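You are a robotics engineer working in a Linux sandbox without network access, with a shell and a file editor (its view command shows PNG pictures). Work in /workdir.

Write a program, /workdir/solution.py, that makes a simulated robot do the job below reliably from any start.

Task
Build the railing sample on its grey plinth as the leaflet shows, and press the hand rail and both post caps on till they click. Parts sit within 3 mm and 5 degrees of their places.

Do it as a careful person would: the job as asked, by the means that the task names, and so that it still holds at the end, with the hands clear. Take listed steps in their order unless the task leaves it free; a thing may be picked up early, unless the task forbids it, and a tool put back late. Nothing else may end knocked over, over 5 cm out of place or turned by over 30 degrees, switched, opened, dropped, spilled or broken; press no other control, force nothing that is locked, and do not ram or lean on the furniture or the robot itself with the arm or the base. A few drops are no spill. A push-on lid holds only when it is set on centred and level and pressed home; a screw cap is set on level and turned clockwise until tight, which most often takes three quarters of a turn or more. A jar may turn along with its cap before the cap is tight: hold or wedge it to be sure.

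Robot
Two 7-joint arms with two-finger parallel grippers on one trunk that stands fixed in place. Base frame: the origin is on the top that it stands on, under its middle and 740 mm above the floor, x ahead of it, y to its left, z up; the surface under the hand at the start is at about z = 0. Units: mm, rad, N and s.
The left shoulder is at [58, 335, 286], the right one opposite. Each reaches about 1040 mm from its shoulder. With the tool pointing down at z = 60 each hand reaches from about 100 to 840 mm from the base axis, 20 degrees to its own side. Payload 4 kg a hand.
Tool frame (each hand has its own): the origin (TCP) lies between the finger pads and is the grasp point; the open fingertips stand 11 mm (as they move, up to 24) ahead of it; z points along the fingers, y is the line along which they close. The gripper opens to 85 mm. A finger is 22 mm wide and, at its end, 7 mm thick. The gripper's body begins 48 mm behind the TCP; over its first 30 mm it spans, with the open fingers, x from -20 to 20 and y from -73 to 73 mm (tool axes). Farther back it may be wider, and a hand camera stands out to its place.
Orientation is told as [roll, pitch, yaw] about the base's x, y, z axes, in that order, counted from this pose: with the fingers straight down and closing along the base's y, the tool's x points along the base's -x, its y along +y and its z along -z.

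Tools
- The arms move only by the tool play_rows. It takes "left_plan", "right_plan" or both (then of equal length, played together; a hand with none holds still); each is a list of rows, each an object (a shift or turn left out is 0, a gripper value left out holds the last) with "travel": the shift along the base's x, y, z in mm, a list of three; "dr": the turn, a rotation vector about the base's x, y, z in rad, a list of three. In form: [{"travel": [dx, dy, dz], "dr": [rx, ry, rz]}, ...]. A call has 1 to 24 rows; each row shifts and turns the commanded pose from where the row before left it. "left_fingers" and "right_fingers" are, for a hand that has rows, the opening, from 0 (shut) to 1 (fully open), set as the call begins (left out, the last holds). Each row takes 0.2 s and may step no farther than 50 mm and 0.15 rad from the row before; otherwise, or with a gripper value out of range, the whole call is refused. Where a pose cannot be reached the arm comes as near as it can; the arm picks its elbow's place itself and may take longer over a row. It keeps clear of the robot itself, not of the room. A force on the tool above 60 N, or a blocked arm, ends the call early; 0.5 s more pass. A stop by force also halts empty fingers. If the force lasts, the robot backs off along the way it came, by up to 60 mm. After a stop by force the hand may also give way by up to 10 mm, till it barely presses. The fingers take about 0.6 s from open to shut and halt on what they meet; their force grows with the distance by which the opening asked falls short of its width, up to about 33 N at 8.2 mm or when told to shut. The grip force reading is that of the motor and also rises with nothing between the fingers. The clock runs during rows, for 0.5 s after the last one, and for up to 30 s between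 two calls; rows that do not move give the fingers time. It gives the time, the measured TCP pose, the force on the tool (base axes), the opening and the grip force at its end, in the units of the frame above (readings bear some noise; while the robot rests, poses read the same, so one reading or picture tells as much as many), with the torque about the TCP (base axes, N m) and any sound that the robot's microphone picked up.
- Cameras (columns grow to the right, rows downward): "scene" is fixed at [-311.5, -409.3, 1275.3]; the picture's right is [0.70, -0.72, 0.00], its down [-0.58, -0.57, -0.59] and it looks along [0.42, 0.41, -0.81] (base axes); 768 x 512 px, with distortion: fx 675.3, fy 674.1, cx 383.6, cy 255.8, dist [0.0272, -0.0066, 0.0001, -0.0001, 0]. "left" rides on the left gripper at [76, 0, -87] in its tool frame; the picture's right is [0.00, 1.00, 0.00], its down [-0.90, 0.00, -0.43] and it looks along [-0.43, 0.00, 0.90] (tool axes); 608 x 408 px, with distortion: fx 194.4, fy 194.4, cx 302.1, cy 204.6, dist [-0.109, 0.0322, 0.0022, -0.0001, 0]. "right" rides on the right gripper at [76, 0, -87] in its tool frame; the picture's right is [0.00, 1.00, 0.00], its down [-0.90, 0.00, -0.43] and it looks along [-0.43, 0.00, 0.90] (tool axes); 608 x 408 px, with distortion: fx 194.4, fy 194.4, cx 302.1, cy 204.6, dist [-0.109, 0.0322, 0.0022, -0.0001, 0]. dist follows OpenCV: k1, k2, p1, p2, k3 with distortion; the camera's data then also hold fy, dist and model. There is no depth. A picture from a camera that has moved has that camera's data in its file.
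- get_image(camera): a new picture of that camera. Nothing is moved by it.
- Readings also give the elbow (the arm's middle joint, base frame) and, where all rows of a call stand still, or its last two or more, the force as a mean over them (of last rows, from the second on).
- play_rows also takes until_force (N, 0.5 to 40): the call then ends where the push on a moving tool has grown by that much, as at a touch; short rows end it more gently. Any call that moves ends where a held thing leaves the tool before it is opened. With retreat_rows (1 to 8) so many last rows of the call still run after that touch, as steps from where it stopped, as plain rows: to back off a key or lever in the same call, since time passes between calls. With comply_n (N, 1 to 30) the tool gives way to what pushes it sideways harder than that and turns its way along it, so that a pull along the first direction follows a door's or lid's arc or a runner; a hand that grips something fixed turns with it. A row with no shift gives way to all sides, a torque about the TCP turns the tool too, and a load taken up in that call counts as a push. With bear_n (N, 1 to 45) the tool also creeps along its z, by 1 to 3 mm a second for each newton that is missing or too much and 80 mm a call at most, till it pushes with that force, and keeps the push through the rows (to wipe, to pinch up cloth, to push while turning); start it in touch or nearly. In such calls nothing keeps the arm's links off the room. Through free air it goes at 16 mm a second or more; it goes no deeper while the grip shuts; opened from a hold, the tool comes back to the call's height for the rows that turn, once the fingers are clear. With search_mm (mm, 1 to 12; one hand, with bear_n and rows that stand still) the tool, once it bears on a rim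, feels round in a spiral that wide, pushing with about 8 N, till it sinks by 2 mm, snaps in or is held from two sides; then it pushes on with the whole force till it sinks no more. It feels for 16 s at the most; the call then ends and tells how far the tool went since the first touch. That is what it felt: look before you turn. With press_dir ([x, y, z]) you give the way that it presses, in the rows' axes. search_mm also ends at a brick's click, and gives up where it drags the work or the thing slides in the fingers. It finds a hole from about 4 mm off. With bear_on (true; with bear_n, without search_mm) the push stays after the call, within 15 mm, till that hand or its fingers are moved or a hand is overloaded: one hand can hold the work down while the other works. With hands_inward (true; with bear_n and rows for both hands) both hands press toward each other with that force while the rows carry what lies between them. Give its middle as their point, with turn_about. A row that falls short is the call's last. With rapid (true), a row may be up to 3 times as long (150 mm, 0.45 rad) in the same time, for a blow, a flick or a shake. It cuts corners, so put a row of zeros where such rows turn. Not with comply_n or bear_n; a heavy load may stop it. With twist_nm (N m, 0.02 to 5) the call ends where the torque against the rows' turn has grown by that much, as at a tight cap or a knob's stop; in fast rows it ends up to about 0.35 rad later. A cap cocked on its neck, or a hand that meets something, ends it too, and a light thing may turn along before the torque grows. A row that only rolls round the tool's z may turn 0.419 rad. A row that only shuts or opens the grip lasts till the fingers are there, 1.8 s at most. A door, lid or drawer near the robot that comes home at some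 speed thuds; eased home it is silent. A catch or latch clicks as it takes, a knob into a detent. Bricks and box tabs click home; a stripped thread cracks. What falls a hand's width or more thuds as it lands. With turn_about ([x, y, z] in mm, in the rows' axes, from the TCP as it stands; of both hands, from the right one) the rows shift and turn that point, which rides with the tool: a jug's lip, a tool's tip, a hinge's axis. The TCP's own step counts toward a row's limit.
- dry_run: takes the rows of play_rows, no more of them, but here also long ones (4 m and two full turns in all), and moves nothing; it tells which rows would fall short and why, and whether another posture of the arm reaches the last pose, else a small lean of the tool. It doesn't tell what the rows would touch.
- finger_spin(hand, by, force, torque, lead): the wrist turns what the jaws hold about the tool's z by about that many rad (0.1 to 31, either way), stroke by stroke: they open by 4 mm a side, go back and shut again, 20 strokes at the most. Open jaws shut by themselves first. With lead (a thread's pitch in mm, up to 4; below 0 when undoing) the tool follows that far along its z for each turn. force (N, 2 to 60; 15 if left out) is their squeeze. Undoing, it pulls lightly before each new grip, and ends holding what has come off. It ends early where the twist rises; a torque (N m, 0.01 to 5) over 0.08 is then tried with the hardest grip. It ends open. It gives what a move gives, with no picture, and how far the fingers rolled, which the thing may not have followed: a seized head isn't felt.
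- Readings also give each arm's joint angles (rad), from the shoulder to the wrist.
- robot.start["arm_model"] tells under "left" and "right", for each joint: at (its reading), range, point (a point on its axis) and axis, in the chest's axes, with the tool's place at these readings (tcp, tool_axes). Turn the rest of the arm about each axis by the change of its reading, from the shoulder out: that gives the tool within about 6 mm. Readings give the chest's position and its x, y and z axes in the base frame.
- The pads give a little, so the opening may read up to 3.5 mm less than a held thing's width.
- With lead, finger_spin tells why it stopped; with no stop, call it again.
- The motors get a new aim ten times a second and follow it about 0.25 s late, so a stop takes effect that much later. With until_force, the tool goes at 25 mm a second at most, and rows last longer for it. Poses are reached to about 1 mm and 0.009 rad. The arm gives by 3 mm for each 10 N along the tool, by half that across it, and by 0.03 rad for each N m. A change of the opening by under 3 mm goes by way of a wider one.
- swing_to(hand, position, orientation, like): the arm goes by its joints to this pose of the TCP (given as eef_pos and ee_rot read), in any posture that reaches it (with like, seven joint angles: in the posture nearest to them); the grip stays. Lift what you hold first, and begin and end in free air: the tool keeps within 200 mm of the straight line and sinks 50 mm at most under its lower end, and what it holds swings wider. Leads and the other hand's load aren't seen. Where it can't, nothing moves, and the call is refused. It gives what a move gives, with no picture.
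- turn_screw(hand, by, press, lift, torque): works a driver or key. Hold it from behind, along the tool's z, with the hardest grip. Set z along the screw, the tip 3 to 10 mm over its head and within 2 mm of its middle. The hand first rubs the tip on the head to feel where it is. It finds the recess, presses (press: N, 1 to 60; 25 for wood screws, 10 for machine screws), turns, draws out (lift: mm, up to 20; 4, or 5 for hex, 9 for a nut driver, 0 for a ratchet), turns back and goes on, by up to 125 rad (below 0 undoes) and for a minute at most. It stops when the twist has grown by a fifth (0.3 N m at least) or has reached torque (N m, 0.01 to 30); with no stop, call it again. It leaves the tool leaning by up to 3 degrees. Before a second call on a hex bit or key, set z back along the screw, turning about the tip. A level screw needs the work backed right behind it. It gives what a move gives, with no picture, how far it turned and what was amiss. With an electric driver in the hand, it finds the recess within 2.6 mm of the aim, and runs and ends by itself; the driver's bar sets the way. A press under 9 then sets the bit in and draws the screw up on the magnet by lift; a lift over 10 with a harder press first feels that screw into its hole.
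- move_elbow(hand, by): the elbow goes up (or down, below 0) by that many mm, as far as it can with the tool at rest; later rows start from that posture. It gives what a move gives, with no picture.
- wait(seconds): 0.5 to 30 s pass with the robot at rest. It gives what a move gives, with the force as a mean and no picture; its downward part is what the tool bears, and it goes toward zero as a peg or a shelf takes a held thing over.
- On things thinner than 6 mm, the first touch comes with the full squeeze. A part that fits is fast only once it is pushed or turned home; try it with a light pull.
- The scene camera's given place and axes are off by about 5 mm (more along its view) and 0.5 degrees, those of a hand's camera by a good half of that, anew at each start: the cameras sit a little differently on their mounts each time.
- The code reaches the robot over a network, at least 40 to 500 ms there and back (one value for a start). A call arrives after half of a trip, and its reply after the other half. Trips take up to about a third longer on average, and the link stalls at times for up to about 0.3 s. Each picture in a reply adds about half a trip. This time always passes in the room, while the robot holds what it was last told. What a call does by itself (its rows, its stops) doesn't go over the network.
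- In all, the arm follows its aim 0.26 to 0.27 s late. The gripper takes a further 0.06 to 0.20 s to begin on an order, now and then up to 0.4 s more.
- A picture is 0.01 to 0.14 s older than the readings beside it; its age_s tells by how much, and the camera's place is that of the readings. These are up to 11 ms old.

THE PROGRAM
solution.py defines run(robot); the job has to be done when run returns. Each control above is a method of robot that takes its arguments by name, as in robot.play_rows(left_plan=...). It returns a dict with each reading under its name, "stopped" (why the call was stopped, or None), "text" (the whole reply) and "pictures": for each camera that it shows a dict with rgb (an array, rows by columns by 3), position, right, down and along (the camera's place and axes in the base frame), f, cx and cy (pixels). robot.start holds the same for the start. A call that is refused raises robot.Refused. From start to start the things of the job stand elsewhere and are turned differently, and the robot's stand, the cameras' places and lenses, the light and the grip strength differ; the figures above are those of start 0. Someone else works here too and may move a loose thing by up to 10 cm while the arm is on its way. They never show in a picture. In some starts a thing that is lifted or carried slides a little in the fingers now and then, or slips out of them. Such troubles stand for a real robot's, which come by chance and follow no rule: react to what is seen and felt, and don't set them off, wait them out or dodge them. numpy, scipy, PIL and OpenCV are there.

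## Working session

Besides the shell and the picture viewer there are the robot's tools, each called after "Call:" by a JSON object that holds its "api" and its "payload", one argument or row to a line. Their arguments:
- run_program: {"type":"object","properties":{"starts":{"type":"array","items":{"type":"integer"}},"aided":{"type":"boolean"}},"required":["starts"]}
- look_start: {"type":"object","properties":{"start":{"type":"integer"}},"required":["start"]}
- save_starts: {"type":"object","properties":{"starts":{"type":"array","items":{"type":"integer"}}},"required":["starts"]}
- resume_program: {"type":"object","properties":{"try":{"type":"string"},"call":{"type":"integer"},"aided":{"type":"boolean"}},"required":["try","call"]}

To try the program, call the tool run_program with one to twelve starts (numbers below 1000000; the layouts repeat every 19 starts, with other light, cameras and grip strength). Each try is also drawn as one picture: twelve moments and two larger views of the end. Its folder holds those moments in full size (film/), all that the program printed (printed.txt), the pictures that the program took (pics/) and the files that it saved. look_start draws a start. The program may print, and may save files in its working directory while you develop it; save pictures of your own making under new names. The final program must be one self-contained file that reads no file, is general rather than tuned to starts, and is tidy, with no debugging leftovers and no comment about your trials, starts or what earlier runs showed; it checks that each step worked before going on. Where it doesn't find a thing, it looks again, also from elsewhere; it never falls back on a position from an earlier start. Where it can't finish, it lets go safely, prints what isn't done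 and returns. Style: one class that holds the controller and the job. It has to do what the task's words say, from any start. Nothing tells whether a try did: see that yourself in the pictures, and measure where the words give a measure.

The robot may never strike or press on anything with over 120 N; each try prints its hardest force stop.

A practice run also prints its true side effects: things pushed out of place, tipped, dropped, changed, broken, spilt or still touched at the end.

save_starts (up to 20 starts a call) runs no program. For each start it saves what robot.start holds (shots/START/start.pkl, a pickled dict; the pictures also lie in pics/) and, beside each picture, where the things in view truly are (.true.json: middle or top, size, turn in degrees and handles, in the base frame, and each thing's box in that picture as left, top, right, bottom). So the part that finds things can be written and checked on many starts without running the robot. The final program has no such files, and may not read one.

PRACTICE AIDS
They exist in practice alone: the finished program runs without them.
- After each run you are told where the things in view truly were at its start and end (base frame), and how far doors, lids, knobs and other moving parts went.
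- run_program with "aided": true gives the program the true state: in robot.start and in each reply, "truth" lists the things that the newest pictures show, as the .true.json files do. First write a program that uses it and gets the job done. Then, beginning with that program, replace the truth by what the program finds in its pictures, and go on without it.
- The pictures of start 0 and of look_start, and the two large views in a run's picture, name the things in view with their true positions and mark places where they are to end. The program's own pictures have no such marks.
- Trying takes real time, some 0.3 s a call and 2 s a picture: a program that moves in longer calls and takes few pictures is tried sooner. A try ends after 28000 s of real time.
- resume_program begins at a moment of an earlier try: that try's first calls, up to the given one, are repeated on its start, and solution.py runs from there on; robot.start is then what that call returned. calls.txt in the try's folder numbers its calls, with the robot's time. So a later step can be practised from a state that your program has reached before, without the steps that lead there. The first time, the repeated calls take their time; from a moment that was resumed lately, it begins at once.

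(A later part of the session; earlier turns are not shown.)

```bash
cd /workdir && P="TROUBLE|REFUSED|END|SETDOWN|DRAG|FOUND|SLID|PROBE"; echo 69; grep -E "$P|PICK.*light" runs/024_start69/log.txt | cut -c1-170 | head -24; for r in 57 59 63 64 65; do echo $r; grep -E "$P" runs/024_start$r/log.txt | cut -c1-170; done
```

```text
69
SLID #43 skirt still 0.65 True (-0.1 0.9 -1.9)(4.0 -0.0 0.3)
SLID #72 skirt still 0.27 True (5.3 0.1 -13.3)(0.1 -21.7 0.1)
TROUBLE #73 the skirt has slid in the fingers at (336.0 498.9 178.4)
SETDOWN #73 skirt (210.0 460.0 0.0) (0.0 0.0 1.0)
TROUBLE #127 the block is not where it was at (447.8 399.4 61.6)
FOUND [('block', '(503.8 369.9 12.0)', '(-0.0 0.0 1.0)')]
SLID #198 sleeve still 0.52 True (0.3 -0.0 -15.3)(0.0 0.0 0.0)
TROUBLE #251 the baluster slipped out of the fingers at (381.9 230.1 234.3)
FOUND [('baluster', '(353.4 320.7 34.8)', '(-0.0 1.0 -0.0)')]
TROUBLE #260 no grasp suits the baluster
FOUND [('baluster', '(418.7 236.0 62.3)', '(-0.0 0.0 1.0)')]
SLID #457 hand rail still 0.31 True (0.1 -0.3 -4.4)(0.1 -0.6 0.1)
PICK #471 light left (79.9 143.4 0.0) pitch -0.4 open 60 60 to (337.3 171.1 210.3) cost 3.8 cpu 199
PICK #491 light left (171.4 313.8 -0.0) pitch -0.8 open 60 60 to (336.8 470.1 210.3) cost 6.9 cpu 203
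TROUBLE #492 the left arm finds no free way at (341.4 168.7 312.2)
PICK #493 light left (171.4 313.8 -0.0) pitch -0.8 open 60 60 to (336.8 470.1 210.3) cost 9.9 cpu 209
TROUBLE #494 the left arm finds no free way at (340.1 168.4 357.5)
PICK #495 light left (171.4 313.8 -0.0) pitch -0.8 open 60 60 to (336.8 470.1 210.3) cost 12.9 cpu 215
TROUBLE #496 the left arm finds no free way at (339.6 168.2 403.3)
PICK #497 light left (171.4 313.8 -0.0) pitch -0.8 open 60 60 to (336.8 470.1 210.3) cost 16.0 cpu 221
TROUBLE #498 the left arm finds no free way at (340.8 167.2 440.5)
PICK #499 light left (171.4 313.8 -0.0) pitch -0.8 open 60 60 to (336.8 470.1 210.3) cost 19.0 cpu 228
TROUBLE #500 the left arm finds no free way at (340.8 167.2 443.3)
PICK #501 light left (171.4 313.8 -0.0) pitch -0.8 open 60 60 to (336.8 470.1 210.3) cost 22.0 cpu 247
57
TROUBLE #76 the left arm finds no free way at (335.5 346.8 116.1)
SETDOWN #113 sleeve (150.0 -200.0 0.0) (0.0 0.0 1.0)
TROUBLE #125 the block is not where it was at (120.8 147.0 60.5)
FOUND [('block', '(60.9 151.6 12.0)', '(0.0 -0.0 1.0)')]
SLID #180 sleeve still 0.67 True (-0.1 -0.0 -0.1)(-0.0 -0.2 0.0)
PROBE #214 sleeve at 13.6 False (0.0 0.0 0.0)(-0.0 0.0 -0.0)
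SLID #232 sleeve still 0.40 True (-0.0 0.0 -2.4)(0.0 -0.1 -0.0)
PROBE #245 sleeve at 14.0 True (0.0 1.3 0.0)(-0.0 0.0 -0.0)
PROBE #287 sleeve at 13.7 True (-0.9 0.9 0.0)(-0.0 0.0 0.0)
PROBE #318 bottom rail at 16.6 True (1.3 0.0 0.0)(0.0 0.0 -0.0)
SLID #421 baluster still 0.46 True (0.0 0.1 -1.1)(-0.0 0.0 -0.0)
SLID #492 top rail still 0.41 True (0.0 0.1 -2.7)(-0.0 0.1 -0.2)
PROBE #503 top rail at 53.3 True (0.0 1.3 0.0)(0.0 -0.0 -0.0)
PROBE #537 top rail at 5.1 True (1.8 -1.8 0.0)(0.0 -0.0 -0.0)
SLID #557 hand rail still 0.29 True (-0.1 0.2 -13.3)(-0.0 0.1 0.1)
TROUBLE #558 the hand rail has slid in the fingers at (336.4 217.9 271.4)
SETDOWN #558 hand rail (450.0 220.0 0.0) (0.0 0.0 1.0)
PROBE #588 hand rail at 36.0 True (1.3 0.0 0.0)(-0.0 0.0 -0.0)
SETDOWN #629 light (150.0 220.0 0.0) (0.0 0.0 1.0)
SLID #693 cap still 0.34 True (-0.0 -0.0 -4.4)(-0.1 -0.0 -0.0)
END 20
59
TROUBLE #84 the skirt is not where it was at (234.4 182.1 51.1)
FOUND [('skirt', '(211.0 286.9 9.0)', '(-0.0 -0.0 1.0)')]
PROBE #216 sleeve at 13.9 True (-1.3 0.0 -0.0)(0.0 -0.0 -0.0)
SLID #529 cap still 0.65 True (-0.9 0.2 -0.5)(0.1 -0.4 -0.0)
END 20
63
TROUBLE #31 the skirt is not where it was at (162.3 90.7 50.6)
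FOUND [('skirt', '(90.5 153.8 9.0)', '(-0.0 -0.0 1.0)')]
PROBE #173 sleeve at 13.3 True (1.3 0.0 0.0)(-0.0 -0.0 0.0)
PROBE #386 top rail at 6.4 True (1.3 -0.0 0.0)(-0.0 -0.0 -0.0)
END 20
64
SLID #37 skirt still 0.49 True (-0.6 4.7 -9.9)(13.0 0.2 0.0)
TROUBLE #38 the skirt has slid in the fingers at (359.6 119.8 181.5)
SETDOWN #38 skirt (510.0 -20.0 0.0) (0.0 0.0 1.0)
SLID #86 skirt still 0.38 True (-2.7 -0.4 -9.3)(0.1 -0.2 -0.4)
TROUBLE #87 the skirt has slid in the fingers at (386.0 100.3 185.0)
SETDOWN #87 skirt (270.0 100.0 0.0) (0.0 0.0 1.0)
PROBE #137 block at 8.5 True (1.3 0.0 0.0)(0.0 -0.0 0.0)
TROUBLE #179 the sleeve slipped out of the fingers at (446.0 16.0 249.0)
FOUND [('sleeve', '(480.4 -35.0 86.8)', '(0.0 -0.0 1.0)')]
PROBE #206 sleeve at 13.8 True (1.3 0.0 0.0)(0.0 -0.0 0.0)
TROUBLE #278 the baluster slipped out of the fingers at (501.0 -162.0 151.1)
FOUND [('baluster', '(500.5 -161.3 62.3)', '(-0.0 0.0 1.0)')]
TROUBLE #410 the baluster slipped out of the fingers at (490.7 -60.9 153.7)
FOUND [('baluster', '(482.9 -102.5 62.3)', '(-0.0 -0.0 1.0)')]
PROBE #483 top rail at 53.9 True (1.3 -0.0 -0.0)(0.0 -0.0 0.0)
PROBE #489 top rail at 16.4 True (1.3 0.0 0.0)(0.0 -0.0 0.0)
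SLID #538 light still 0.29 True (-0.1 -0.2 -5.7)(0.0 -0.0 -0.0)
SLID #600 cap still 0.63 True (0.2 -0.0 0.5)(0.0 0.1 0.0)
END 20
65
TROUBLE #50 the right arm finds no free way at (391.5 297.0 114.9)
PROBE #154 sleeve at 14.0 True (-0.9 -0.9 0.0)(0.0 0.0 0.0)
PROBE #204 sleeve at 13.6 True (-2.6 0.0 0.0)(-0.0 -0.0 0.0)
PROBE #450 hand rail at 36.3 True (1.3 0.0 0.0)(-0.0 0.0 -0.0)
END 20
```

```bash
cd /workdir && wc -l src/*.py && cat src/a_head.py src/e_arm.py src/f_motion.py
```

```text
    92 src/a_head.py
   290 src/b_shapes.py
   148 src/c_vision.py
   220 src/d_find.py
   186 src/e_arm.py
   217 src/f_motion.py
   286 src/g_seeing.py
   229 src/h_plan.py
   357 src/i_handle.py
  2025 total
"""Build the railing sample on its plinth, in the order of the leaflet.

Every part is described by a small edge model.  The hand cameras find the parts by fitting these
models to their pictures; the arms then set them on with guarded, force-checked moves.
Lengths are in mm, angles in rad, forces in N, and poses are 4 x 4 matrices in the base frame.
"""
import collections
import contextlib
import functools
import heapq
import itertools
import math
from types import SimpleNamespace

import cv2
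import numpy as np
from scipy import ndimage
from scipy.spatial.transform import Rotation

UP = np.array([0.0, 0.0, 1.0])
DOWN_AXES = np.diag([-1.0, 1.0, -1.0])
CORNERS = np.array(list(itertools.product((-1, 1), repeat=3)))
NO_BOXES = np.zeros((0, 15))
HANDS = ("left", "right")
OPEN = 85.0
CELL = 2.5  # the grid on which the table is searched
MARGIN = 15.0  # the gap that a moving hand keeps to everything else

# The kit's measures: heights over the table for the plinth, over its own foot for a sleeve.
PLINTH_TOP, POST_FOOT, PIN_TOP, STUB_TOP = 28.0, 32.0, 38.0, 125.5
LOWER_SHELF, UPPER_SHELF, SLEEVE_TOP, RACK_FLOOR = 20.0, 136.0, 190.0, 8.0
POST_X, PIN_X, HOLE_PITCH, RACK_PITCH = 150.0, 55.0, 30.8, 36.0

# How far a pose may be off in a fit: three deviations of shift and three of turn.
ON_TABLE = np.array([20, 20, 0.01, 1e-4, 1e-4, 0.3])
LEANING = np.array([20, 20, 10, 0.2, 0.2, 0.3])


class Trouble(Exception):
    """A step did not go as it should."""


# ---------------------------------------------------------------------------- poses

def unit(v):
    return v / (np.linalg.norm(v, axis=-1, keepdims=True) + 1e-12)


def turn(rotvec):
    return cv2.Rodrigues(np.asarray(rotvec, float))[0]


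def turn_between(a, b):
    """The rotation vector, in the outer frame, that turns pose a to pose b."""
    return Rotation.from_matrix(b[:3, :3] @ a[:3, :3].T).as_rotvec()


def pose(place=(0, 0, 0), axes=None, yaw=0.0):
    out = np.eye(4)
    out[:3, :3] = turn(UP * yaw) if axes is None else axes
    out[:3, 3] = place
    return out


def inverse(p):
    return np.linalg.inv(p)


def apply(p, points):
    return np.asarray(points, float) @ p[:3, :3].T + p[:3, 3]


def nudged(p, shift=(0, 0, 0), rotvec=(0, 0, 0)):
    """The pose shifted, and turned about its own origin, along the outer frame's axes."""
    return pose(p[:3, 3] + shift, turn(rotvec) @ p[:3, :3])


def raised(p, by):
    return nudged(p, UP * by)


def distance(a, b):
    return math.dist(a[:3, 3], b[:3, 3])


def yaw_of(p):
    return math.atan2(p[1, 0], p[0, 0])


def wrap(angle, period=2 * math.pi):
    return (angle + period / 2) % period - period / 2


# ---------------------------------------------------------------------------- the robot's shape and reach

UPPER_ARM, FOREARM, WRIST = 420.8, 314.4, 309.5
JOINT_SIGNS = {"left": np.array([-1, 1, 1, 1, 1, 1, 1]), "right": np.array([1, 1, -1, 1, -1, 1, -1])}
FLANGE = np.diag([-1.0, -1.0, 1.0])
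HAND_BOXES = np.array([slab(-145, -78, 38, 45), slab(-120, -70, 21, 20, at=(79, 0)),
                       slab(-145, -95, 25, 15, at=(55, 0)), slab(-170, -128, 25, 48, at=(62, 0)),
                       slab(-124, -75, 12, 20, at=(-47, 0)),
                       slab(-220, -140, 42, 46), slab(-WRIST - 45, -220, 42, 46)])


def other_hand(hand):
    return HANDS[hand == "left"]


def hand_boxes(opening):
    return np.vstack([HAND_BOXES, finger_boxes(opening)])


def beam(a, b, radius):
    """A box round the line from a to b."""
    along = unit(np.subtract(b, a))
    across = unit(np.cross(along, UP + [0.001, 0, 0]))
    axes = np.c_[across, np.cross(along, across), along]
    return np.r_[np.add(a, b) / 2, radius, radius, np.linalg.norm(np.subtract(b, a)) / 2, axes.ravel()]


def column(x, y, z0, z1, radius):
    """Three boxes that together fill an upright cylinder."""
    return np.vstack([placed([slab(z0, z1, radius * 0.93, radius * 0.54)], pose((x, y, 0), yaw=yaw))
                      for yaw in (0, math.pi / 3, -math.pi / 3)])


MAST = np.vstack([column(0, 0, 0, 100, 50), beam((0, 0, 110), (-165, -10, 745), 22),
                  slab(90, 125, 95, 26, at=(-18, 0)), slab(740, 950, 110, at=(-120, 0))])


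def arm_angles(shoulder, tool):
    """The joint angles for a tool pose with the elbow at its highest, or None where there is no good posture."""
    x, y, z = tool[:3, 3] - WRIST * tool[:3, 2] - shoulder
    span = math.sqrt(x * x + y * y + z * z)
    if not 251 < span < 728 or math.hypot(x, y) < 120:
        return None
    heading = math.atan2(y, x)
    bend = math.acos((span ** 2 - UPPER_ARM ** 2 - FOREARM ** 2) / (2 * UPPER_ARM * FOREARM))
    lift = math.atan2(math.hypot(x, y), z) - math.atan2(FOREARM * math.sin(bend), UPPER_ARM + FOREARM * math.cos(bend))
    m = (turn((0, 0, heading)) @ turn((0, lift + bend, 0))).T @ tool[:3, :3] @ FLANGE
    angles = np.array([heading, lift, 0, bend, math.atan2(m[1, 2], m[0, 2]), math.acos(min(1.0, max(-1.0, m[2, 2]))),
                       math.atan2(m[2, 1], -m[2, 0])])
    fine = abs(heading) < 2.9 and abs(angles[4]) < 2.4 and 0.1 < angles[5] < 1.95 and abs(angles[6]) < 2.9
    return angles if fine else None


def strain(angles):
    """How awkward a posture is: near a straight wrist, a straight elbow or a joint's limit."""
    return float(np.maximum([8 * (0.4 - angles[5]), 4 * (0.7 - angles[3]), 6 * (angles[3] - 2.35),
                             4 * (angles[5] - 1.75), abs(angles[4]) - 1.2, 2 * (abs(angles[6]) - 2.6)], 0).sum())


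def upright_angles(shoulder, heading, radius, height, roll):
    """The joint angles with the fingers straight down at this bearing, distance and height."""
    place = (shoulder[0] + radius * math.cos(heading), shoulder[1] + radius * math.sin(heading), height)
    return arm_angles(shoulder, pose(place, turn(UP * (heading + math.pi - np.clip(roll, -2.8, 2.8))) @ DOWN_AXES))


def arm_frames(shoulder, angles):
    """The elbow, the wrist and the tool's pose at these joint angles."""
    axes, place, stops = np.eye(3), shoulder, []
    for i, angle in enumerate(angles):
        axes = axes @ turn((0, angle, 0) if i % 2 else (0, 0, angle))
        if i % 2:
            place = place + axes[:, 2] * (UPPER_ARM, FOREARM, WRIST)[i // 2]
            stops.append(place)
    return stops[0], stops[1], pose(place, axes @ FLANGE)


def swing_path(shoulder, start, end):
    """The postures on a swing, and the tool's places in them."""
    postures = np.linspace(start, end, int(np.abs(end - start) @ [600, 650, 350, 450, 300, 310, 130] / 35) + 3)
    return postures, np.array([arm_frames(shoulder, angles)[2][:3, 3] for angles in postures])


def swing_stops(shoulder, start, end):
    """The ends of the pieces into which a swing has to be cut, for the tool to stray no farther than it may."""
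    track, middle = swing_path(shoulder, start, end)[1], (start + end) / 2
    if np.linalg.norm(track - np.linspace(track[0], track[-1], len(track)), axis=1).max() < 170:
        return [end]
    return swing_stops(shoulder, start, middle) + swing_stops(shoulder, middle, end)


def arm_boxes(shoulder, angles):
    """The upper arm and the forearm, with room for the elbow to wander."""
    elbow, wrist, _ = arm_frames(shoulder, angles)
    return np.array([beam(shoulder + 0.2 * (elbow - shoulder), elbow + 0.1 * (elbow - shoulder), 58),
                     beam(elbow, wrist + 0.12 * (wrist - elbow), 52)])


def arm_and_hand(shoulder, angles):
    return np.vstack([arm_boxes(shoulder, angles), placed(hand_boxes(OPEN), arm_frames(shoulder, angles)[2])])


def clearance(first, second, enough=30.0):
    """The smallest gap between two sets of boxes, below zero where they overlap, at most `enough`."""
    def extent(boxes):
        return np.einsum("nij,nj->ni", np.abs(boxes[:, 6:].reshape(-1, 3, 3)), boxes[:, 3:6])

    if not len(first) or not len(second):
        return enough
    near = (np.abs(first[:, None, :3] - second[:, :3]) < extent(first)[:, None] + extent(second) + enough).all(-1)
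    if not near.any():
        return enough
    i, j = np.nonzero(near)
    a, b = first[i], second[j]
    axes_a, axes_b = a[:, 6:].reshape(-1, 3, 3), b[:, 6:].reshape(-1, 3, 3)
    rows_a, rows_b = axes_a.transpose(0, 2, 1), axes_b.transpose(0, 2, 1)
    crossed = np.cross(rows_a[:, :, None], rows_b[:, None]).reshape(-1, 9, 3)
    crossed = np.where(np.linalg.norm(crossed, axis=-1, keepdims=True) > 1e-3, unit(crossed), rows_a[:, :1])
    tests = np.concatenate([rows_a, rows_b, crossed], 1)
    gaps = (np.abs(tests @ (b - a)[:, :3, None]) - np.abs(tests @ axes_a) @ a[:, 3:6, None]
            - np.abs(tests @ axes_b) @ b[:, 3:6, None])
    return min(enough, float(gaps.max(1).min()))


# ---------------------------------------------------------------------------- carrying a part low

def relief(boxes, corner, size, underside=False):
    """A map in cells of 5 mm: the highest top of the boxes over each cell, or their lowest underside."""
    out = np.full(size, np.inf if underside else 0, np.float32)
    corners = corners_of(boxes)
    levels = corners[..., 2].min(1) if underside else corners[..., 2].max(1)
    for k in np.argsort(-levels if underside else levels):
        hull = cv2.convexHull(np.round((corners[k, :, 1::-1] - corner[::-1]) / 5 * 16).astype(np.int32))
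        cv2.fillConvexPoly(out, hull, float(levels[k]), shift=4)
    return out


def low_track(kind, start, goal, spin, load, obstacles, posture):
    """A part's poses from start to goal, as low as they can be, and over bare table where that is not far round.

    load holds the boxes of hand and part in the part's frame; posture gives the joint angles for a part's pose.
    """
    line = (goal - start)[:2, 3]
    steps, turns = max(1, round(np.linalg.norm(line) / 25)), math.ceil(abs(spin) / 0.25)
    ahead, aside = line / steps, unit(line[::-1] * [1, -1]) * 25
    corner, span, gap = start[:2, 3] - 2000, 72, headroom(kind)
    tops = cv2.dilate(relief(obstacles[corners_of(obstacles)[..., 2].min(1) < 280], corner, (800, 800)),
                      cv2.getStructuringElement(cv2.MORPH_ELLIPSE, (5, 5)))

    @functools.cache
    def undersides(k):
        frames = [pose(axes=turn(UP * spin * share) @ start[:3, :3])
                  for share in np.clip((k + np.array([-0.5, 0, 0.5])) / max(turns, 1), 0, 1)]
        return [relief(np.vstack([placed(boxes, frame) for frame in frames]), np.full(2, -5 * span),
                       (2 * span + 1,) * 2, underside=True) for boxes in (load, grown(SHAPES[kind].boxes, 20))]

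    @functools.cache
    def stop(i, j, k):
        place = start[:2, 3] + i * ahead + j * aside
        row, column = np.round((place - corner) / 5).astype(int)
        below = tops[row - span:row + span + 1, column - span:column + span + 1]
        hand, landing = undersides(k)
        at = pose((*place, (below - hand).max() + gap), turn(UP * spin * k / max(turns, 1)) @ start[:3, :3])
        return at, posture(at), 1 + at[2, 3] / 50 + 3 * (below[landing < np.inf].max() > 0)

    queue, before, end = [(0.0, 0.0, (0, 0, 0), None)], {}, (steps, 0, turns)
    while queue and end not in before:
        _, spent, node, last = heapq.heappop(queue)
        at, angles, risk = stop(*node)
        if node in before or angles is None or (last and np.abs(angles - stop(*last)[1]).max() > 1):
            continue
        before[node] = last
        for move in itertools.product((-1, 0, 1), (-1, 0, 1), (0, 1)):
            i, j, k = onward = tuple(a + b for a, b in zip(node, move))
            if onward not in before and -4 <= i <= steps + 4 and abs(j) <= 8 and k <= turns:
                there, _, next_risk = stop(*onward)
                cost = spent + 25 * math.hypot(*move) * max(risk, next_risk) + abs(there[2, 3] - at[2, 3])
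                heapq.heappush(queue, (cost + 32 * math.dist(onward, end), cost, onward, node))
    if end not in before:
        return None
    chain = [end]
    while before[chain[-1]]:
        chain.append(before[chain[-1]])
    track = [stop(*node)[0] for node in reversed(chain)]
    heights = ndimage.maximum_filter1d([at[2, 3] for at in track], 3)
    return [start] + [raised(at, height - at[2, 3]) for at, height in zip(track, heights)] + [goal]


class RailingBuilder:
    """Drives the two arms, keeps track of the parts and builds the railing."""

    def __init__(self, robot):
        self.robot = robot
        self.state = dict(robot.start)
        chest = np.array(robot.start["chest position"])
        self.shoulder = {hand: np.r_[robot.start["arm_model"][hand]["point"][0][:2], 0] + chest for hand in HANDS}
        self.base = {hand: np.vstack([column(*self.shoulder[hand][:2], 0, 200, 50),
                                      column(*self.shoulder[hand][:2], 200, 340, 60)]) for hand in HANDS}
        self.aim = {hand: self.tool(hand) for hand in HANDS}
        self.opening = dict.fromkeys(HANDS, OPEN)
        self.parked = dict.fromkeys(HANDS, False)
        self.hand = "right"  # the hand that moved last
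        self.held = None
        self.in_hand = self.gripped = None  # the held part's pose in the tool's frame: now, and when it was gripped
        self.misread = np.eye(4)  # how the camera's idea of that pose is off
        self.marks = None  # where the camera last saw the held part's edges
        self.clicked = False  # whether a click was heard since the last part was picked up
        self.searches = self.regrips = 0
        self.mirages = []  # poses at which a closer look did not show what seemed to be there
        self.things = []
        self.doubtful = []  # spots round which the table has to be looked over again
        self.failed = []  # tool poses at which a grasp or a swing came to nothing
        self.bad_spots = []  # spare places that could not be got to
        pictures = robot.start["pictures"]
        self.white = {name: table_colour(picture["rgb"]) for name, picture in pictures.items()}
        self.mounts = {hand: np.eye(4) for hand in HANDS}
        self.camera_seat = inverse(self.tool("left")) @ camera_pose(pictures["left"])
        self.views = [self.view_of(name, picture) for name, picture in pictures.items()]
        self.far_x, self.far_y = table_limits(self.views)
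        self.room = np.array([slab(-100, 0, 2000), slab(0, 1500, 50, 2000, at=(self.far_x + 55, 0)),
                              slab(0, 1500, 2000, 50, at=(0, self.far_y + 50))])
        self.clutter = np.array([slab(0, 290, 2000)])

    # ------------------------------------------------------------------------ readings and plain moves

    def call(self, control, **arguments):
        """Use one of the robot's controls, take in its readings, and notice a click or a lost part."""
        reply = getattr(self.robot, control)(**arguments)
        self.state.update(reply)
        self.clicked |= any(sound in reply["text"].partition("heard:")[2] for sound in ("snap", "click"))
        if self.held is not None:
            thing, before = self.held, self.held.pose
            thing.pose = self.tool(self.hand) @ self.in_hand
            if self.state[self.hand + "_width"] < HOLDS[thing.kind][0] - 6 or "left the tool" in reply["text"]:
                self.held, self.aim[self.hand] = None, self.tool(self.hand)
                self.fingers(self.hand, HOLDS[thing.kind][0] + 5)
                self.lose(thing, before if control == "swing_to" else None)
                raise Trouble(f"the {thing.kind} slipped out of the fingers")
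        return reply

    def tool(self, hand):
        axes = Rotation.from_euler("xyz", self.state[hand + "_ee_rot"]).as_matrix() @ DOWN_AXES
        return pose(self.state[hand + "_eef_pos"], axes)

    def angles(self, hand):
        return np.array(self.state[hand + "_joint angles"]) * JOINT_SIGNS[hand]

    def force(self, hand):
        return float(np.linalg.norm(self.state[hand + "_contact_force"]))

    def move(self, hand, goal, control, /, **arguments):
        """Make a move and keep track of the commanded pose; tell why the move stopped early, if it did."""
        self.hand, self.parked[hand] = hand, False
        stopped = self.call(control, **arguments)["stopped"]
        self.aim[hand] = self.tool(hand) if stopped or distance(goal, self.tool(hand)) > 4 else goal
        return stopped

    def slide(self, hand, goal, step=25.0, **guard):
        """Move the tool on a straight line."""
        shift, spin = goal[:3, 3] - self.aim[hand][:3, 3], turn_between(self.aim[hand], goal)
        count = min(24, int(max(np.linalg.norm(shift), np.linalg.norm(spin) * 200) / step) + 1)
        rows = [{"travel": (shift / count).tolist(), "dr": (spin / count).tolist()}] * count
        return self.move(hand, goal, "play_rows", **{hand + "_plan": rows}, **guard)

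    def follow(self, hand, tools, **guard):
        """Move the tool gently through these poses, as far as they are in reach; tell whether all were."""
        tools = poses_between([self.aim[hand]] + tools, 15)
        for first in range(1, len(tools), 24):
            part = [self.aim[hand]] + tools[first:first + 24]
            rows = [{"travel": (b - a)[:3, 3].tolist(), "dr": turn_between(a, b).tolist()}
                    for a, b in zip(part, part[1:])]
            if len(rows) > 2 and "fall short" in self.robot.dry_run(**{hand + "_plan": rows})["text"]:
                return False
            if self.move(hand, part[-1], "play_rows", **{hand + "_plan": rows}, **guard):
                self.doubtful.append(self.tool(hand)[:2, 3])
                raise Trouble(f"the {hand} arm was held up on its way")
            if self.aim[hand] is not part[-1]:
                return False
        return True

    def settle(self, hand, goal):
        """Move the tool to a pose in free air and take up what it falls short."""
        for _ in range(3):
            if not self.follow(hand, [goal], until_force=6):
                raise Trouble(f"the place is out of the {hand} arm's reach")
            here = self.tool(hand)
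            if math.dist(goal[:2, 3], here[:2, 3]) < 0.8 and np.linalg.norm(turn_between(here, goal)) < 0.005:
                return
            self.aim[hand] = here

    def fingers(self, hand, opening):
        """Open or shut the fingers and tell how wide they end."""
        self.call("play_rows", **{hand + "_plan": [{}], hand + "_fingers": min(opening / OPEN, 1.0)})
        self.opening[hand] = max(opening, self.state[hand + "_width"])
        return self.state[hand + "_width"]

    def swing(self, hand, angles):
        tool = arm_frames(self.shoulder[hand], angles)[2]
        orientation = Rotation.from_matrix(tool[:3, :3] @ DOWN_AXES).as_euler("xyz")
        if self.move(hand, tool, "swing_to", hand=hand, position=tool[:3, 3].tolist(),
                     orientation=orientation.tolist(), like=(angles * JOINT_SIGNS[hand]).tolist()):
            self.doubtful.append(self.tool(hand)[:2, 3])
            raise Trouble(f"the {hand} arm met something on its way")

    # ------------------------------------------------------------------------ keeping clear

    def others(self, *but):
        return [thing for thing in self.things if not any(thing is skipped for skipped in but)]

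    def all_of(self, kind):
        return [thing for thing in self.things if thing.kind == kind]

    def robot_boxes(self, hand):
        return np.vstack([self.base[hand], arm_boxes(self.shoulder[hand], self.angles(hand)),
                          placed(hand_boxes(self.opening[hand]), self.tool(hand))])

    def obstacles(self, hand, but=(), other_arm=True):
        """All that stands round this arm, less the held part and the things given."""
        other = other_hand(hand)
        return np.vstack([self.room, self.clutter, MAST, self.robot_boxes(other) if other_arm else self.base[other],
                          boxes_of(self.others(self.held, *but))])

    def carried(self, hand):
        """The boxes of the hand and of what it holds, in the tool's frame."""
        boxes = hand_boxes(self.opening[hand])
        if self.held is not None and hand == self.hand:
            return np.vstack([boxes, placed(self.held.shape.boxes, self.in_hand)])
        return boxes

    def gap(self, hand, postures, carried, obstacles):
        """The smallest gap of hand, load and arm to the obstacles over these postures."""
        shoulder = self.shoulder[hand]
        hands = np.vstack([placed(carried, arm_frames(shoulder, angles)[2]) for angles in postures])
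        arms = np.vstack([arm_boxes(shoulder, angles) for angles in postures])
        return min(clearance(hands, np.vstack([obstacles, self.base[hand]])), clearance(arms, obstacles) + MARGIN)

    def swing_gap(self, hand, start, end, carried, obstacles):
        """The gap along a swing; none at all if the tool would dip on its way."""
        postures, track = swing_path(self.shoulder[hand], start, end)
        if track[:, 2].min() < min(track[0, 2], track[-1, 2]) - 40:
            return -math.inf
        return self.gap(hand, postures, carried, obstacles)

    def route(self, hand, goal, refused=()):
        """The quickest free chain of swings to these joint angles, by way of raised and upright poses."""
        start, shoulder = self.angles(hand), self.shoulder[hand]
        carried, obstacles = self.carried(hand), self.obstacles(hand)
        gaps = [self.gap(hand, [start], carried, obstacles), max(3, self.gap(hand, [goal], carried, obstacles))]
        ends = [min(MARGIN, 0.7 * gap, gap - 1) for gap in gaps]
        nodes = [start, goal] + [arm_angles(shoulder, raised(arm_frames(shoulder, angles)[2], rise))
                                 for angles in (start, goal) for rise in (60, 130, 210, 300)]
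        for share, radius, height in itertools.product((0, 0.33, 0.67, 1), (240, 400, 540), (280, 400)):
            between = start + share * (goal - start)
            for roll in {between[6], start[6], goal[6]}:
                nodes.append(upright_angles(shoulder, between[0], radius, height, roll))
        nodes = [node for node in nodes if node is not None]
        queue, chains = [(0.0, 0.0, 0, 0)], {}
        while queue and 1 not in chains:
            _, spent, node, last = heapq.heappop(queue)
            leg = np.array([nodes[last], nodes[node]])
            needed = min(ends[0] if last == 0 else MARGIN, ends[1] if node == 1 else MARGIN)
            if node in chains or node and self.swing_gap(hand, *leg, carried, obstacles) < needed:
                continue
            stops = [leg[0]] + swing_stops(shoulder, *leg)
            if node and any(np.abs(piece - other).max() < 0.3 for piece in zip(stops, stops[1:]) for other in refused):
                continue
            chains[node] = chains[last] + stops[1:] if node else []
            for onward, angles in enumerate(nodes):
                cost = spent + np.abs(angles - nodes[node]).max() + 0.1 * np.abs(angles - nodes[node]).sum() + 0.5
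                heapq.heappush(queue, (cost + np.abs(goal - angles).max() + 0.5 * (onward != 1), cost, onward, node))
        return chains.get(1, [])

    def travel(self, hand, goal):
        """Bring the arm to these joint angles through free air, by another way if one is refused."""
        refused = []
        while len(refused) < 5 and (route := self.route(hand, goal, refused)):
            try:
                for angles in route:
                    self.swing(hand, angles)
                return
            except self.robot.Refused:
                refused.append(np.array([self.angles(hand), angles]))
        raise Trouble(f"the {hand} arm finds no free way")

    def parking(self, hand, keep_clear):
        """A raised posture out to the arm's own side, as far round as the wall and the other arm's work allow."""
        side = 1 if hand == "left" else -1
        obstacles = np.vstack([self.obstacles(hand, other_arm=False), keep_clear])
        for heading, (radius, height) in itertools.product(np.arange(1.3, -0.7, -0.1),
                                                           ((320, 400), (200, 450), (450, 400))):
            angles = upright_angles(self.shoulder[hand], side * heading, radius, height, self.angles(hand)[6])
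            if self.gap(hand, [angles], self.carried(hand), obstacles) > 1.5 * MARGIN:
                return angles
        return None

    def park(self, hand, keep_clear=NO_BOXES):
        """Take an arm out of the other one's way."""
        if not self.parked[hand] or clearance(self.robot_boxes(hand)[6:], keep_clear) < MARGIN:
            angles = self.parking(hand, keep_clear)
            if angles is None:
                raise Trouble(f"the {hand} arm cannot make room")
            self.travel(hand, angles)
            self.parked[hand] = True
```

```bash
cd /workdir && cat src/h_plan.py
```

```text
    # ------------------------------------------------------------------------ choosing hand and grasp

    def postures(self, hand, tools):
        """The joint angles at these tool poses, or None if the arm cannot go through them in one posture."""
        chain = []
        for tool in tools:
            chain.append(arm_angles(self.shoulder[hand], tool))
            if chain[-1] is None or np.abs(chain[-1] - chain[-2:][0]).max() > 1.2:
                return None
        return chain

    def leg(self, hand, tools):
        """The tool's poses down to a grasp or a seat, with their cost; None if the arm cannot reach them."""
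        chain = self.postures(hand, tools + [raised(tools[-1], 60)])
        if chain is None:
            return None
        crowding = max(0, 300 - math.dist(tools[-1][:2, 3], self.shoulder[other_hand(hand)][:2])) / 30
        failures = sum(distance(tools[-1], tool) < 15 and np.linalg.norm(turn_between(tools[-1], tool)) < 0.15
                       for tool in self.failed)
        return SimpleNamespace(tools=tools, chain=chain, cost=max(map(strain, chain)) + crowding + 3 * failures,
                               opening=None, squeeze=None)

    def finger_room(self, hand, leg, thing):
        """The widest opening with which the hand can pass along a leg, and the cost of the squeeze."""
        obstacles, width = self.obstacles(hand, but=[thing], other_arm=False), HOLDS[thing.kind][0]
        for path in (leg.tools[-1:], poses_between(leg.tools + [raised(leg.tools[-1], 60)], 12)):
            chain = self.postures(hand, path)
            if chain is None or self.gap(hand, chain, hand_boxes(width + 1), obstacles) < 2:
                return None, math.inf
        for slack, cost in ((8, 0), (5, 0.5), (3.5, 1.5), (2.5, 3)):
            if self.gap(hand, chain, hand_boxes(width + 2 * slack), obstacles) > 2:
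                return width + 2 * slack, cost
        return None, math.inf

    def grip_frame(self, thing):
        """The pose for which a part is gripped: its own, but level for a skirt that hangs askew round its post."""
        seat = thing.kind == "skirt" and self.seat_of(thing)
        if not seat:
            return thing.pose
        level = min((seat.pose @ change for change in symmetries("skirt")),
                    key=lambda at: np.linalg.norm(turn_between(at, thing.pose)))
        return nudged(level, middle_of(thing) - middle_of(changed(thing, pose=level)))

    def options(self, hand, things, seats):
        """All the ways in which this hand can reach one of the things, and then one of the seats."""
        legs = {}
        for thing in things:
            twins = [changed(thing, pose=thing.pose @ change) for change in symmetries(thing.kind)]
            frames = [self.grip_frame(twin) for twin in twins]
            for cost, grasp in grasps_of(thing.kind, max(frame[2, 2] for frame in frames) > 0.9):
                picks = []
                for twin, frame in zip(twins, frames):
                    tool = frame @ grasp
                    if tool[2, 2] < -0.3 and abs(tool[2, 1]) < (0.3 if thing.kind == "baluster" else 0.55):
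                        key = (tool.round(2) + 0.0).tobytes()
                        if key not in legs:
                            legs[key] = self.leg(hand, [raised(tool, 40), tool])
                        picks += [(twin.pose, legs[key])] if legs[key] else []
                for n, (seat, way) in enumerate((seat, way) for seat in seats for way in seat.ways if picks):
                    key = (n, grasp.tobytes())
                    if key not in legs:
                        legs[key] = self.leg(hand, [over_seat(seat, *step) @ grasp for step in way + [(0, 0)]])
                    put = legs[key]
                    for frame, pick in picks if put else ():
                        swings = np.abs(np.diff([self.angles(hand), pick.chain[0], put.chain[0]], axis=0)).max(1).sum()
                        yield SimpleNamespace(hand=hand, thing=thing, frame=frame, grasp=grasp, pick=pick, put=put,
                                              seat=seat, way=way, cost=cost + pick.cost + put.cost + 0.3 * swings
                                              + 0.5 * self.parked[hand])

    def plan(self, things, seats):
        """The best choice of part, seat, hand and grasp, or None if there is none."""
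        options = [option for hand in HANDS for option in self.options(hand, things, seats)]
        best, lowest = None, math.inf
        for option in sorted(options, key=lambda option: option.cost):
            hand, cost = option.hand, option.cost
            if cost >= lowest:
                break
            for leg in (option.pick, option.put):
                if cost < lowest and leg.squeeze is None:
                    leg.opening, leg.squeeze = self.finger_room(hand, leg, option.thing)
                cost += leg.squeeze or 0
            if cost < lowest:
                option.room = grown(np.vstack([arm_and_hand(self.shoulder[hand], angles)
                                               for angles in option.pick.chain + option.put.chain]), 20)
                if self.parking(other_hand(hand), option.room) is not None:
                    best, lowest = option, cost
        return best

    def standing(self, thing):
        """All that stands on the table besides this thing."""
        return np.vstack([self.room[1:], self.clutter, MAST[:3], *self.base.values(), boxes_of(self.others(thing))])

    def spare_seats(self, thing, rests, near, gap=25):
        """Free places to put a part down in one of these ways, nearest first: for each, its seats in all turns."""
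        boxes = self.standing(thing)
        spots = np.mgrid[150:self.far_x - 80:60, -500:self.far_y - 100:60].reshape(2, -1).T
        for rest in rests:
            yaws = np.arange(0, 2 * math.pi / (min(thing.shape.turns, 8) if rest[2, 2] > 0.5 else 1), math.pi / 4)
            found = 0
            for spot in sorted(spots, key=lambda spot: math.dist(spot, near)):
                places = [pose((*spot, 0), yaw=yaw) @ rest for yaw in yaws if found < 12]
                places = [place for place in places if clearance(placed(thing.shape.boxes, place), boxes, gap) == gap]
                if places:
                    found += 1
                    yield [spare_seat(thing.kind, place) for place in places]

    def plan_stopover(self, things, seats):
        """A plan to put a part down where, and how, one of the hands can take it on to its seat."""
        for thing in things:
            here = thing.pose
            rests = [np.eye(4)] + [rest for rest in fallen_poses(thing.kind) if rest[2, 2] > here[2, 2] + 0.5]
            for spares in self.spare_seats(thing, rests, (here[:2, 3] + seats[0].pose[:2, 3]) / 2):
                useful = []
                for spare in spares:
                    thing.pose = spare.pose
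                    useful += [spare] if spare.pose[2, 2] < 0.5 or self.plan([thing], seats) else []
                thing.pose = here
                plan = self.plan([thing], [spare for spare in useful if not self.has_failed(spare.pose)])
                if plan:
                    return plan
        return None

    def can_grip(self, thing, without=None):
        """Whether a hand can get round a part where it is, or could if another were not there."""
        everything, self.things = self.things, self.others(without)
        plan, self.things = self.plan([thing], [spare_seat(thing.kind, thing.pose)]), everything
        return plan is not None

    def plan_clearing(self, thing):
        """A plan to move a loose part aside that keeps the hands from this one, or None."""
        if self.can_grip(thing):
            return None
        blockers = [other for other in self.others(thing, *self.built(), *self.all_of("baluster"))
                    if other.kind in HOLDS and distance(other.pose, thing.pose) < 250 and self.can_grip(thing, other)]
        for other, gap in itertools.product(blockers, (110, 60)):
            for spares in self.spare_seats(other, [np.eye(4)], other.pose[:2, 3], gap):
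                if plan := self.plan([other], [spare for spare in spares if not self.has_failed(spare.pose)]):
                    return plan
        return None

    def plan_put_down(self):
        """A plan to put the held part down, turned as little as may be."""
        hand, thing, grasp = self.hand, self.held, inverse(self.in_hand)
        changes = symmetries(thing.kind)
        rests = sorted([np.eye(4)] + fallen_poses(thing.kind),
                       key=lambda rest: -max((rest @ change)[2, :3] @ thing.pose[2, :3] for change in changes))
        for spares in self.spare_seats(thing, rests, thing.pose[:2, 3]):
            seats = [changed(spare, pose=spare.pose @ change) for spare in spares for change in changes
                     if not self.has_failed(spare.pose)]
            for seat in sorted(seats, key=lambda seat: np.linalg.norm(turn_between(thing.pose, seat.pose)))[:8]:
                put = self.leg(hand, [over_seat(seat, *step) @ grasp for step in seat.ways[0] + [(10, 0)]])
                if put:
                    put.opening, _ = self.finger_room(hand, put, thing)
                if put and put.opening:
                    return SimpleNamespace(hand=hand, seat=seat, way=seat.ways[0], put=put)
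        return None

    def has_failed(self, place):
        return any(math.dist(place[:2, 3], spot) < 30 for spot in self.bad_spots)

    def plan_drag(self, thing):
        """A plan to draw a part into the open with the shut fingertips on its top, or None."""
        boxes, around = boxes_of([thing]), self.standing(thing)
        around = around[corners_of(around)[..., 2].max(1) > heights_of(boxes)[0] + 3]
        options = []
        for bearing in np.arange(12) * math.pi / 6:
            shift = turn(UP * bearing)[:, 0] * 55
            gaps = [clearance(placed(boxes, pose(shift * share)), around, 40) for share in np.linspace(0, 1, 8)]
            if min(gaps) < min(gaps[0], 3) - 1.5:
                continue
            for hand, yaw, pitch in itertools.product(HANDS, np.arange(8) * math.pi / 4, (0, 0.3, -0.3, 0.6, -0.6)):
                axes = turn(UP * yaw) @ turn((0, pitch, 0)) @ DOWN_AXES
                tool = pose(middle_of(thing) + UP * (3 + 11 * abs(pitch)) - finger_reach(0) * axes[:, 2], axes)
                leg = self.leg(hand, [raised(tool, 40), tool, nudged(tool, shift)])
                if leg:
                    options.append((leg.cost + 4 * abs(pitch) - gaps[-1] / 4, hand, leg))
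        for _, hand, leg in sorted(options, key=lambda option: option[0]):
            chain = self.postures(hand, poses_between(leg.tools + [raised(leg.tools[-1], 60)], 12))
            if chain and self.gap(hand, chain, hand_boxes(0), self.obstacles(hand, [thing], other_arm=False)) > 3:
                room = grown(np.vstack([arm_and_hand(self.shoulder[hand], angles) for angles in leg.chain]), 20)
                if self.parking(other_hand(hand), room) is not None:
                    return SimpleNamespace(hand=hand, thing=thing, leg=leg, room=room)
        return None

    def hover(self, hand, tool):
        """The lowest pose over this one from which the hand, with its load, can swing away freely."""
        carried, obstacles = self.carried(hand), self.obstacles(hand)
        best = tool
        for rise in range(0, 260, 20):
            chain = self.postures(hand, [tool, raised(tool, rise)])
            if chain is None:
                break
            best = raised(tool, rise)
            if self.gap(hand, chain[1:], carried, obstacles) > MARGIN:
                break
        return best

    def approach(self, hand, tool):
        """Swing to a free pose over this one, and come straight down to it."""
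        above = self.hover(hand, tool)
        angles = arm_angles(self.shoulder[hand], above)
        if angles is None:
            raise Trouble("the place is out of reach")
        self.travel(hand, angles)
        if above[2, 3] > tool[2, 3]:
            self.settle(hand, tool)

    def bring(self, goal):
        """Carry the held part to a pose: level, slowly and low if there is such a way, else by swings."""
        hand, thing, grasp = self.hand, self.held, inverse(self.in_hand)
        carried, obstacles = self.carried(hand), self.obstacles(hand)
        there, track = arm_angles(self.shoulder[hand], goal @ grasp), None
        spin = turn_between(thing.pose, goal)
        if there is not None and math.dist(thing.pose[2, :3], goal[2, :3]) < 0.1:
            roll = (there - self.angles(hand)) @ [1, 0, 0, 0, 0, 0, -1]
            track = low_track(thing.kind, self.aim[hand] @ self.in_hand, goal, roll + wrap(spin[2] - roll),
                              placed(carried, grasp), np.vstack([obstacles, grown(self.base[hand], 12)]),
                              lambda at: arm_angles(self.shoulder[hand], at @ grasp))
        chain = track and self.postures(hand, poses_between([at @ grasp for at in track[1:-1]], 15))
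        if not (chain and self.gap(hand, chain, carried, obstacles) > 4
                and self.follow(hand, [at @ grasp for at in track[1:]])):
            self.withdraw(hand, 15)
            self.approach(hand, goal @ grasp)

    def withdraw(self, hand, rise):
        """Go straight up by at least that much, till the hand and its load are in free air."""
        if self.slide(hand, self.hover(hand, raised(self.tool(hand), rise)), step=12):
            raise Trouble(f"the {hand} hand was stopped on its way up")
```

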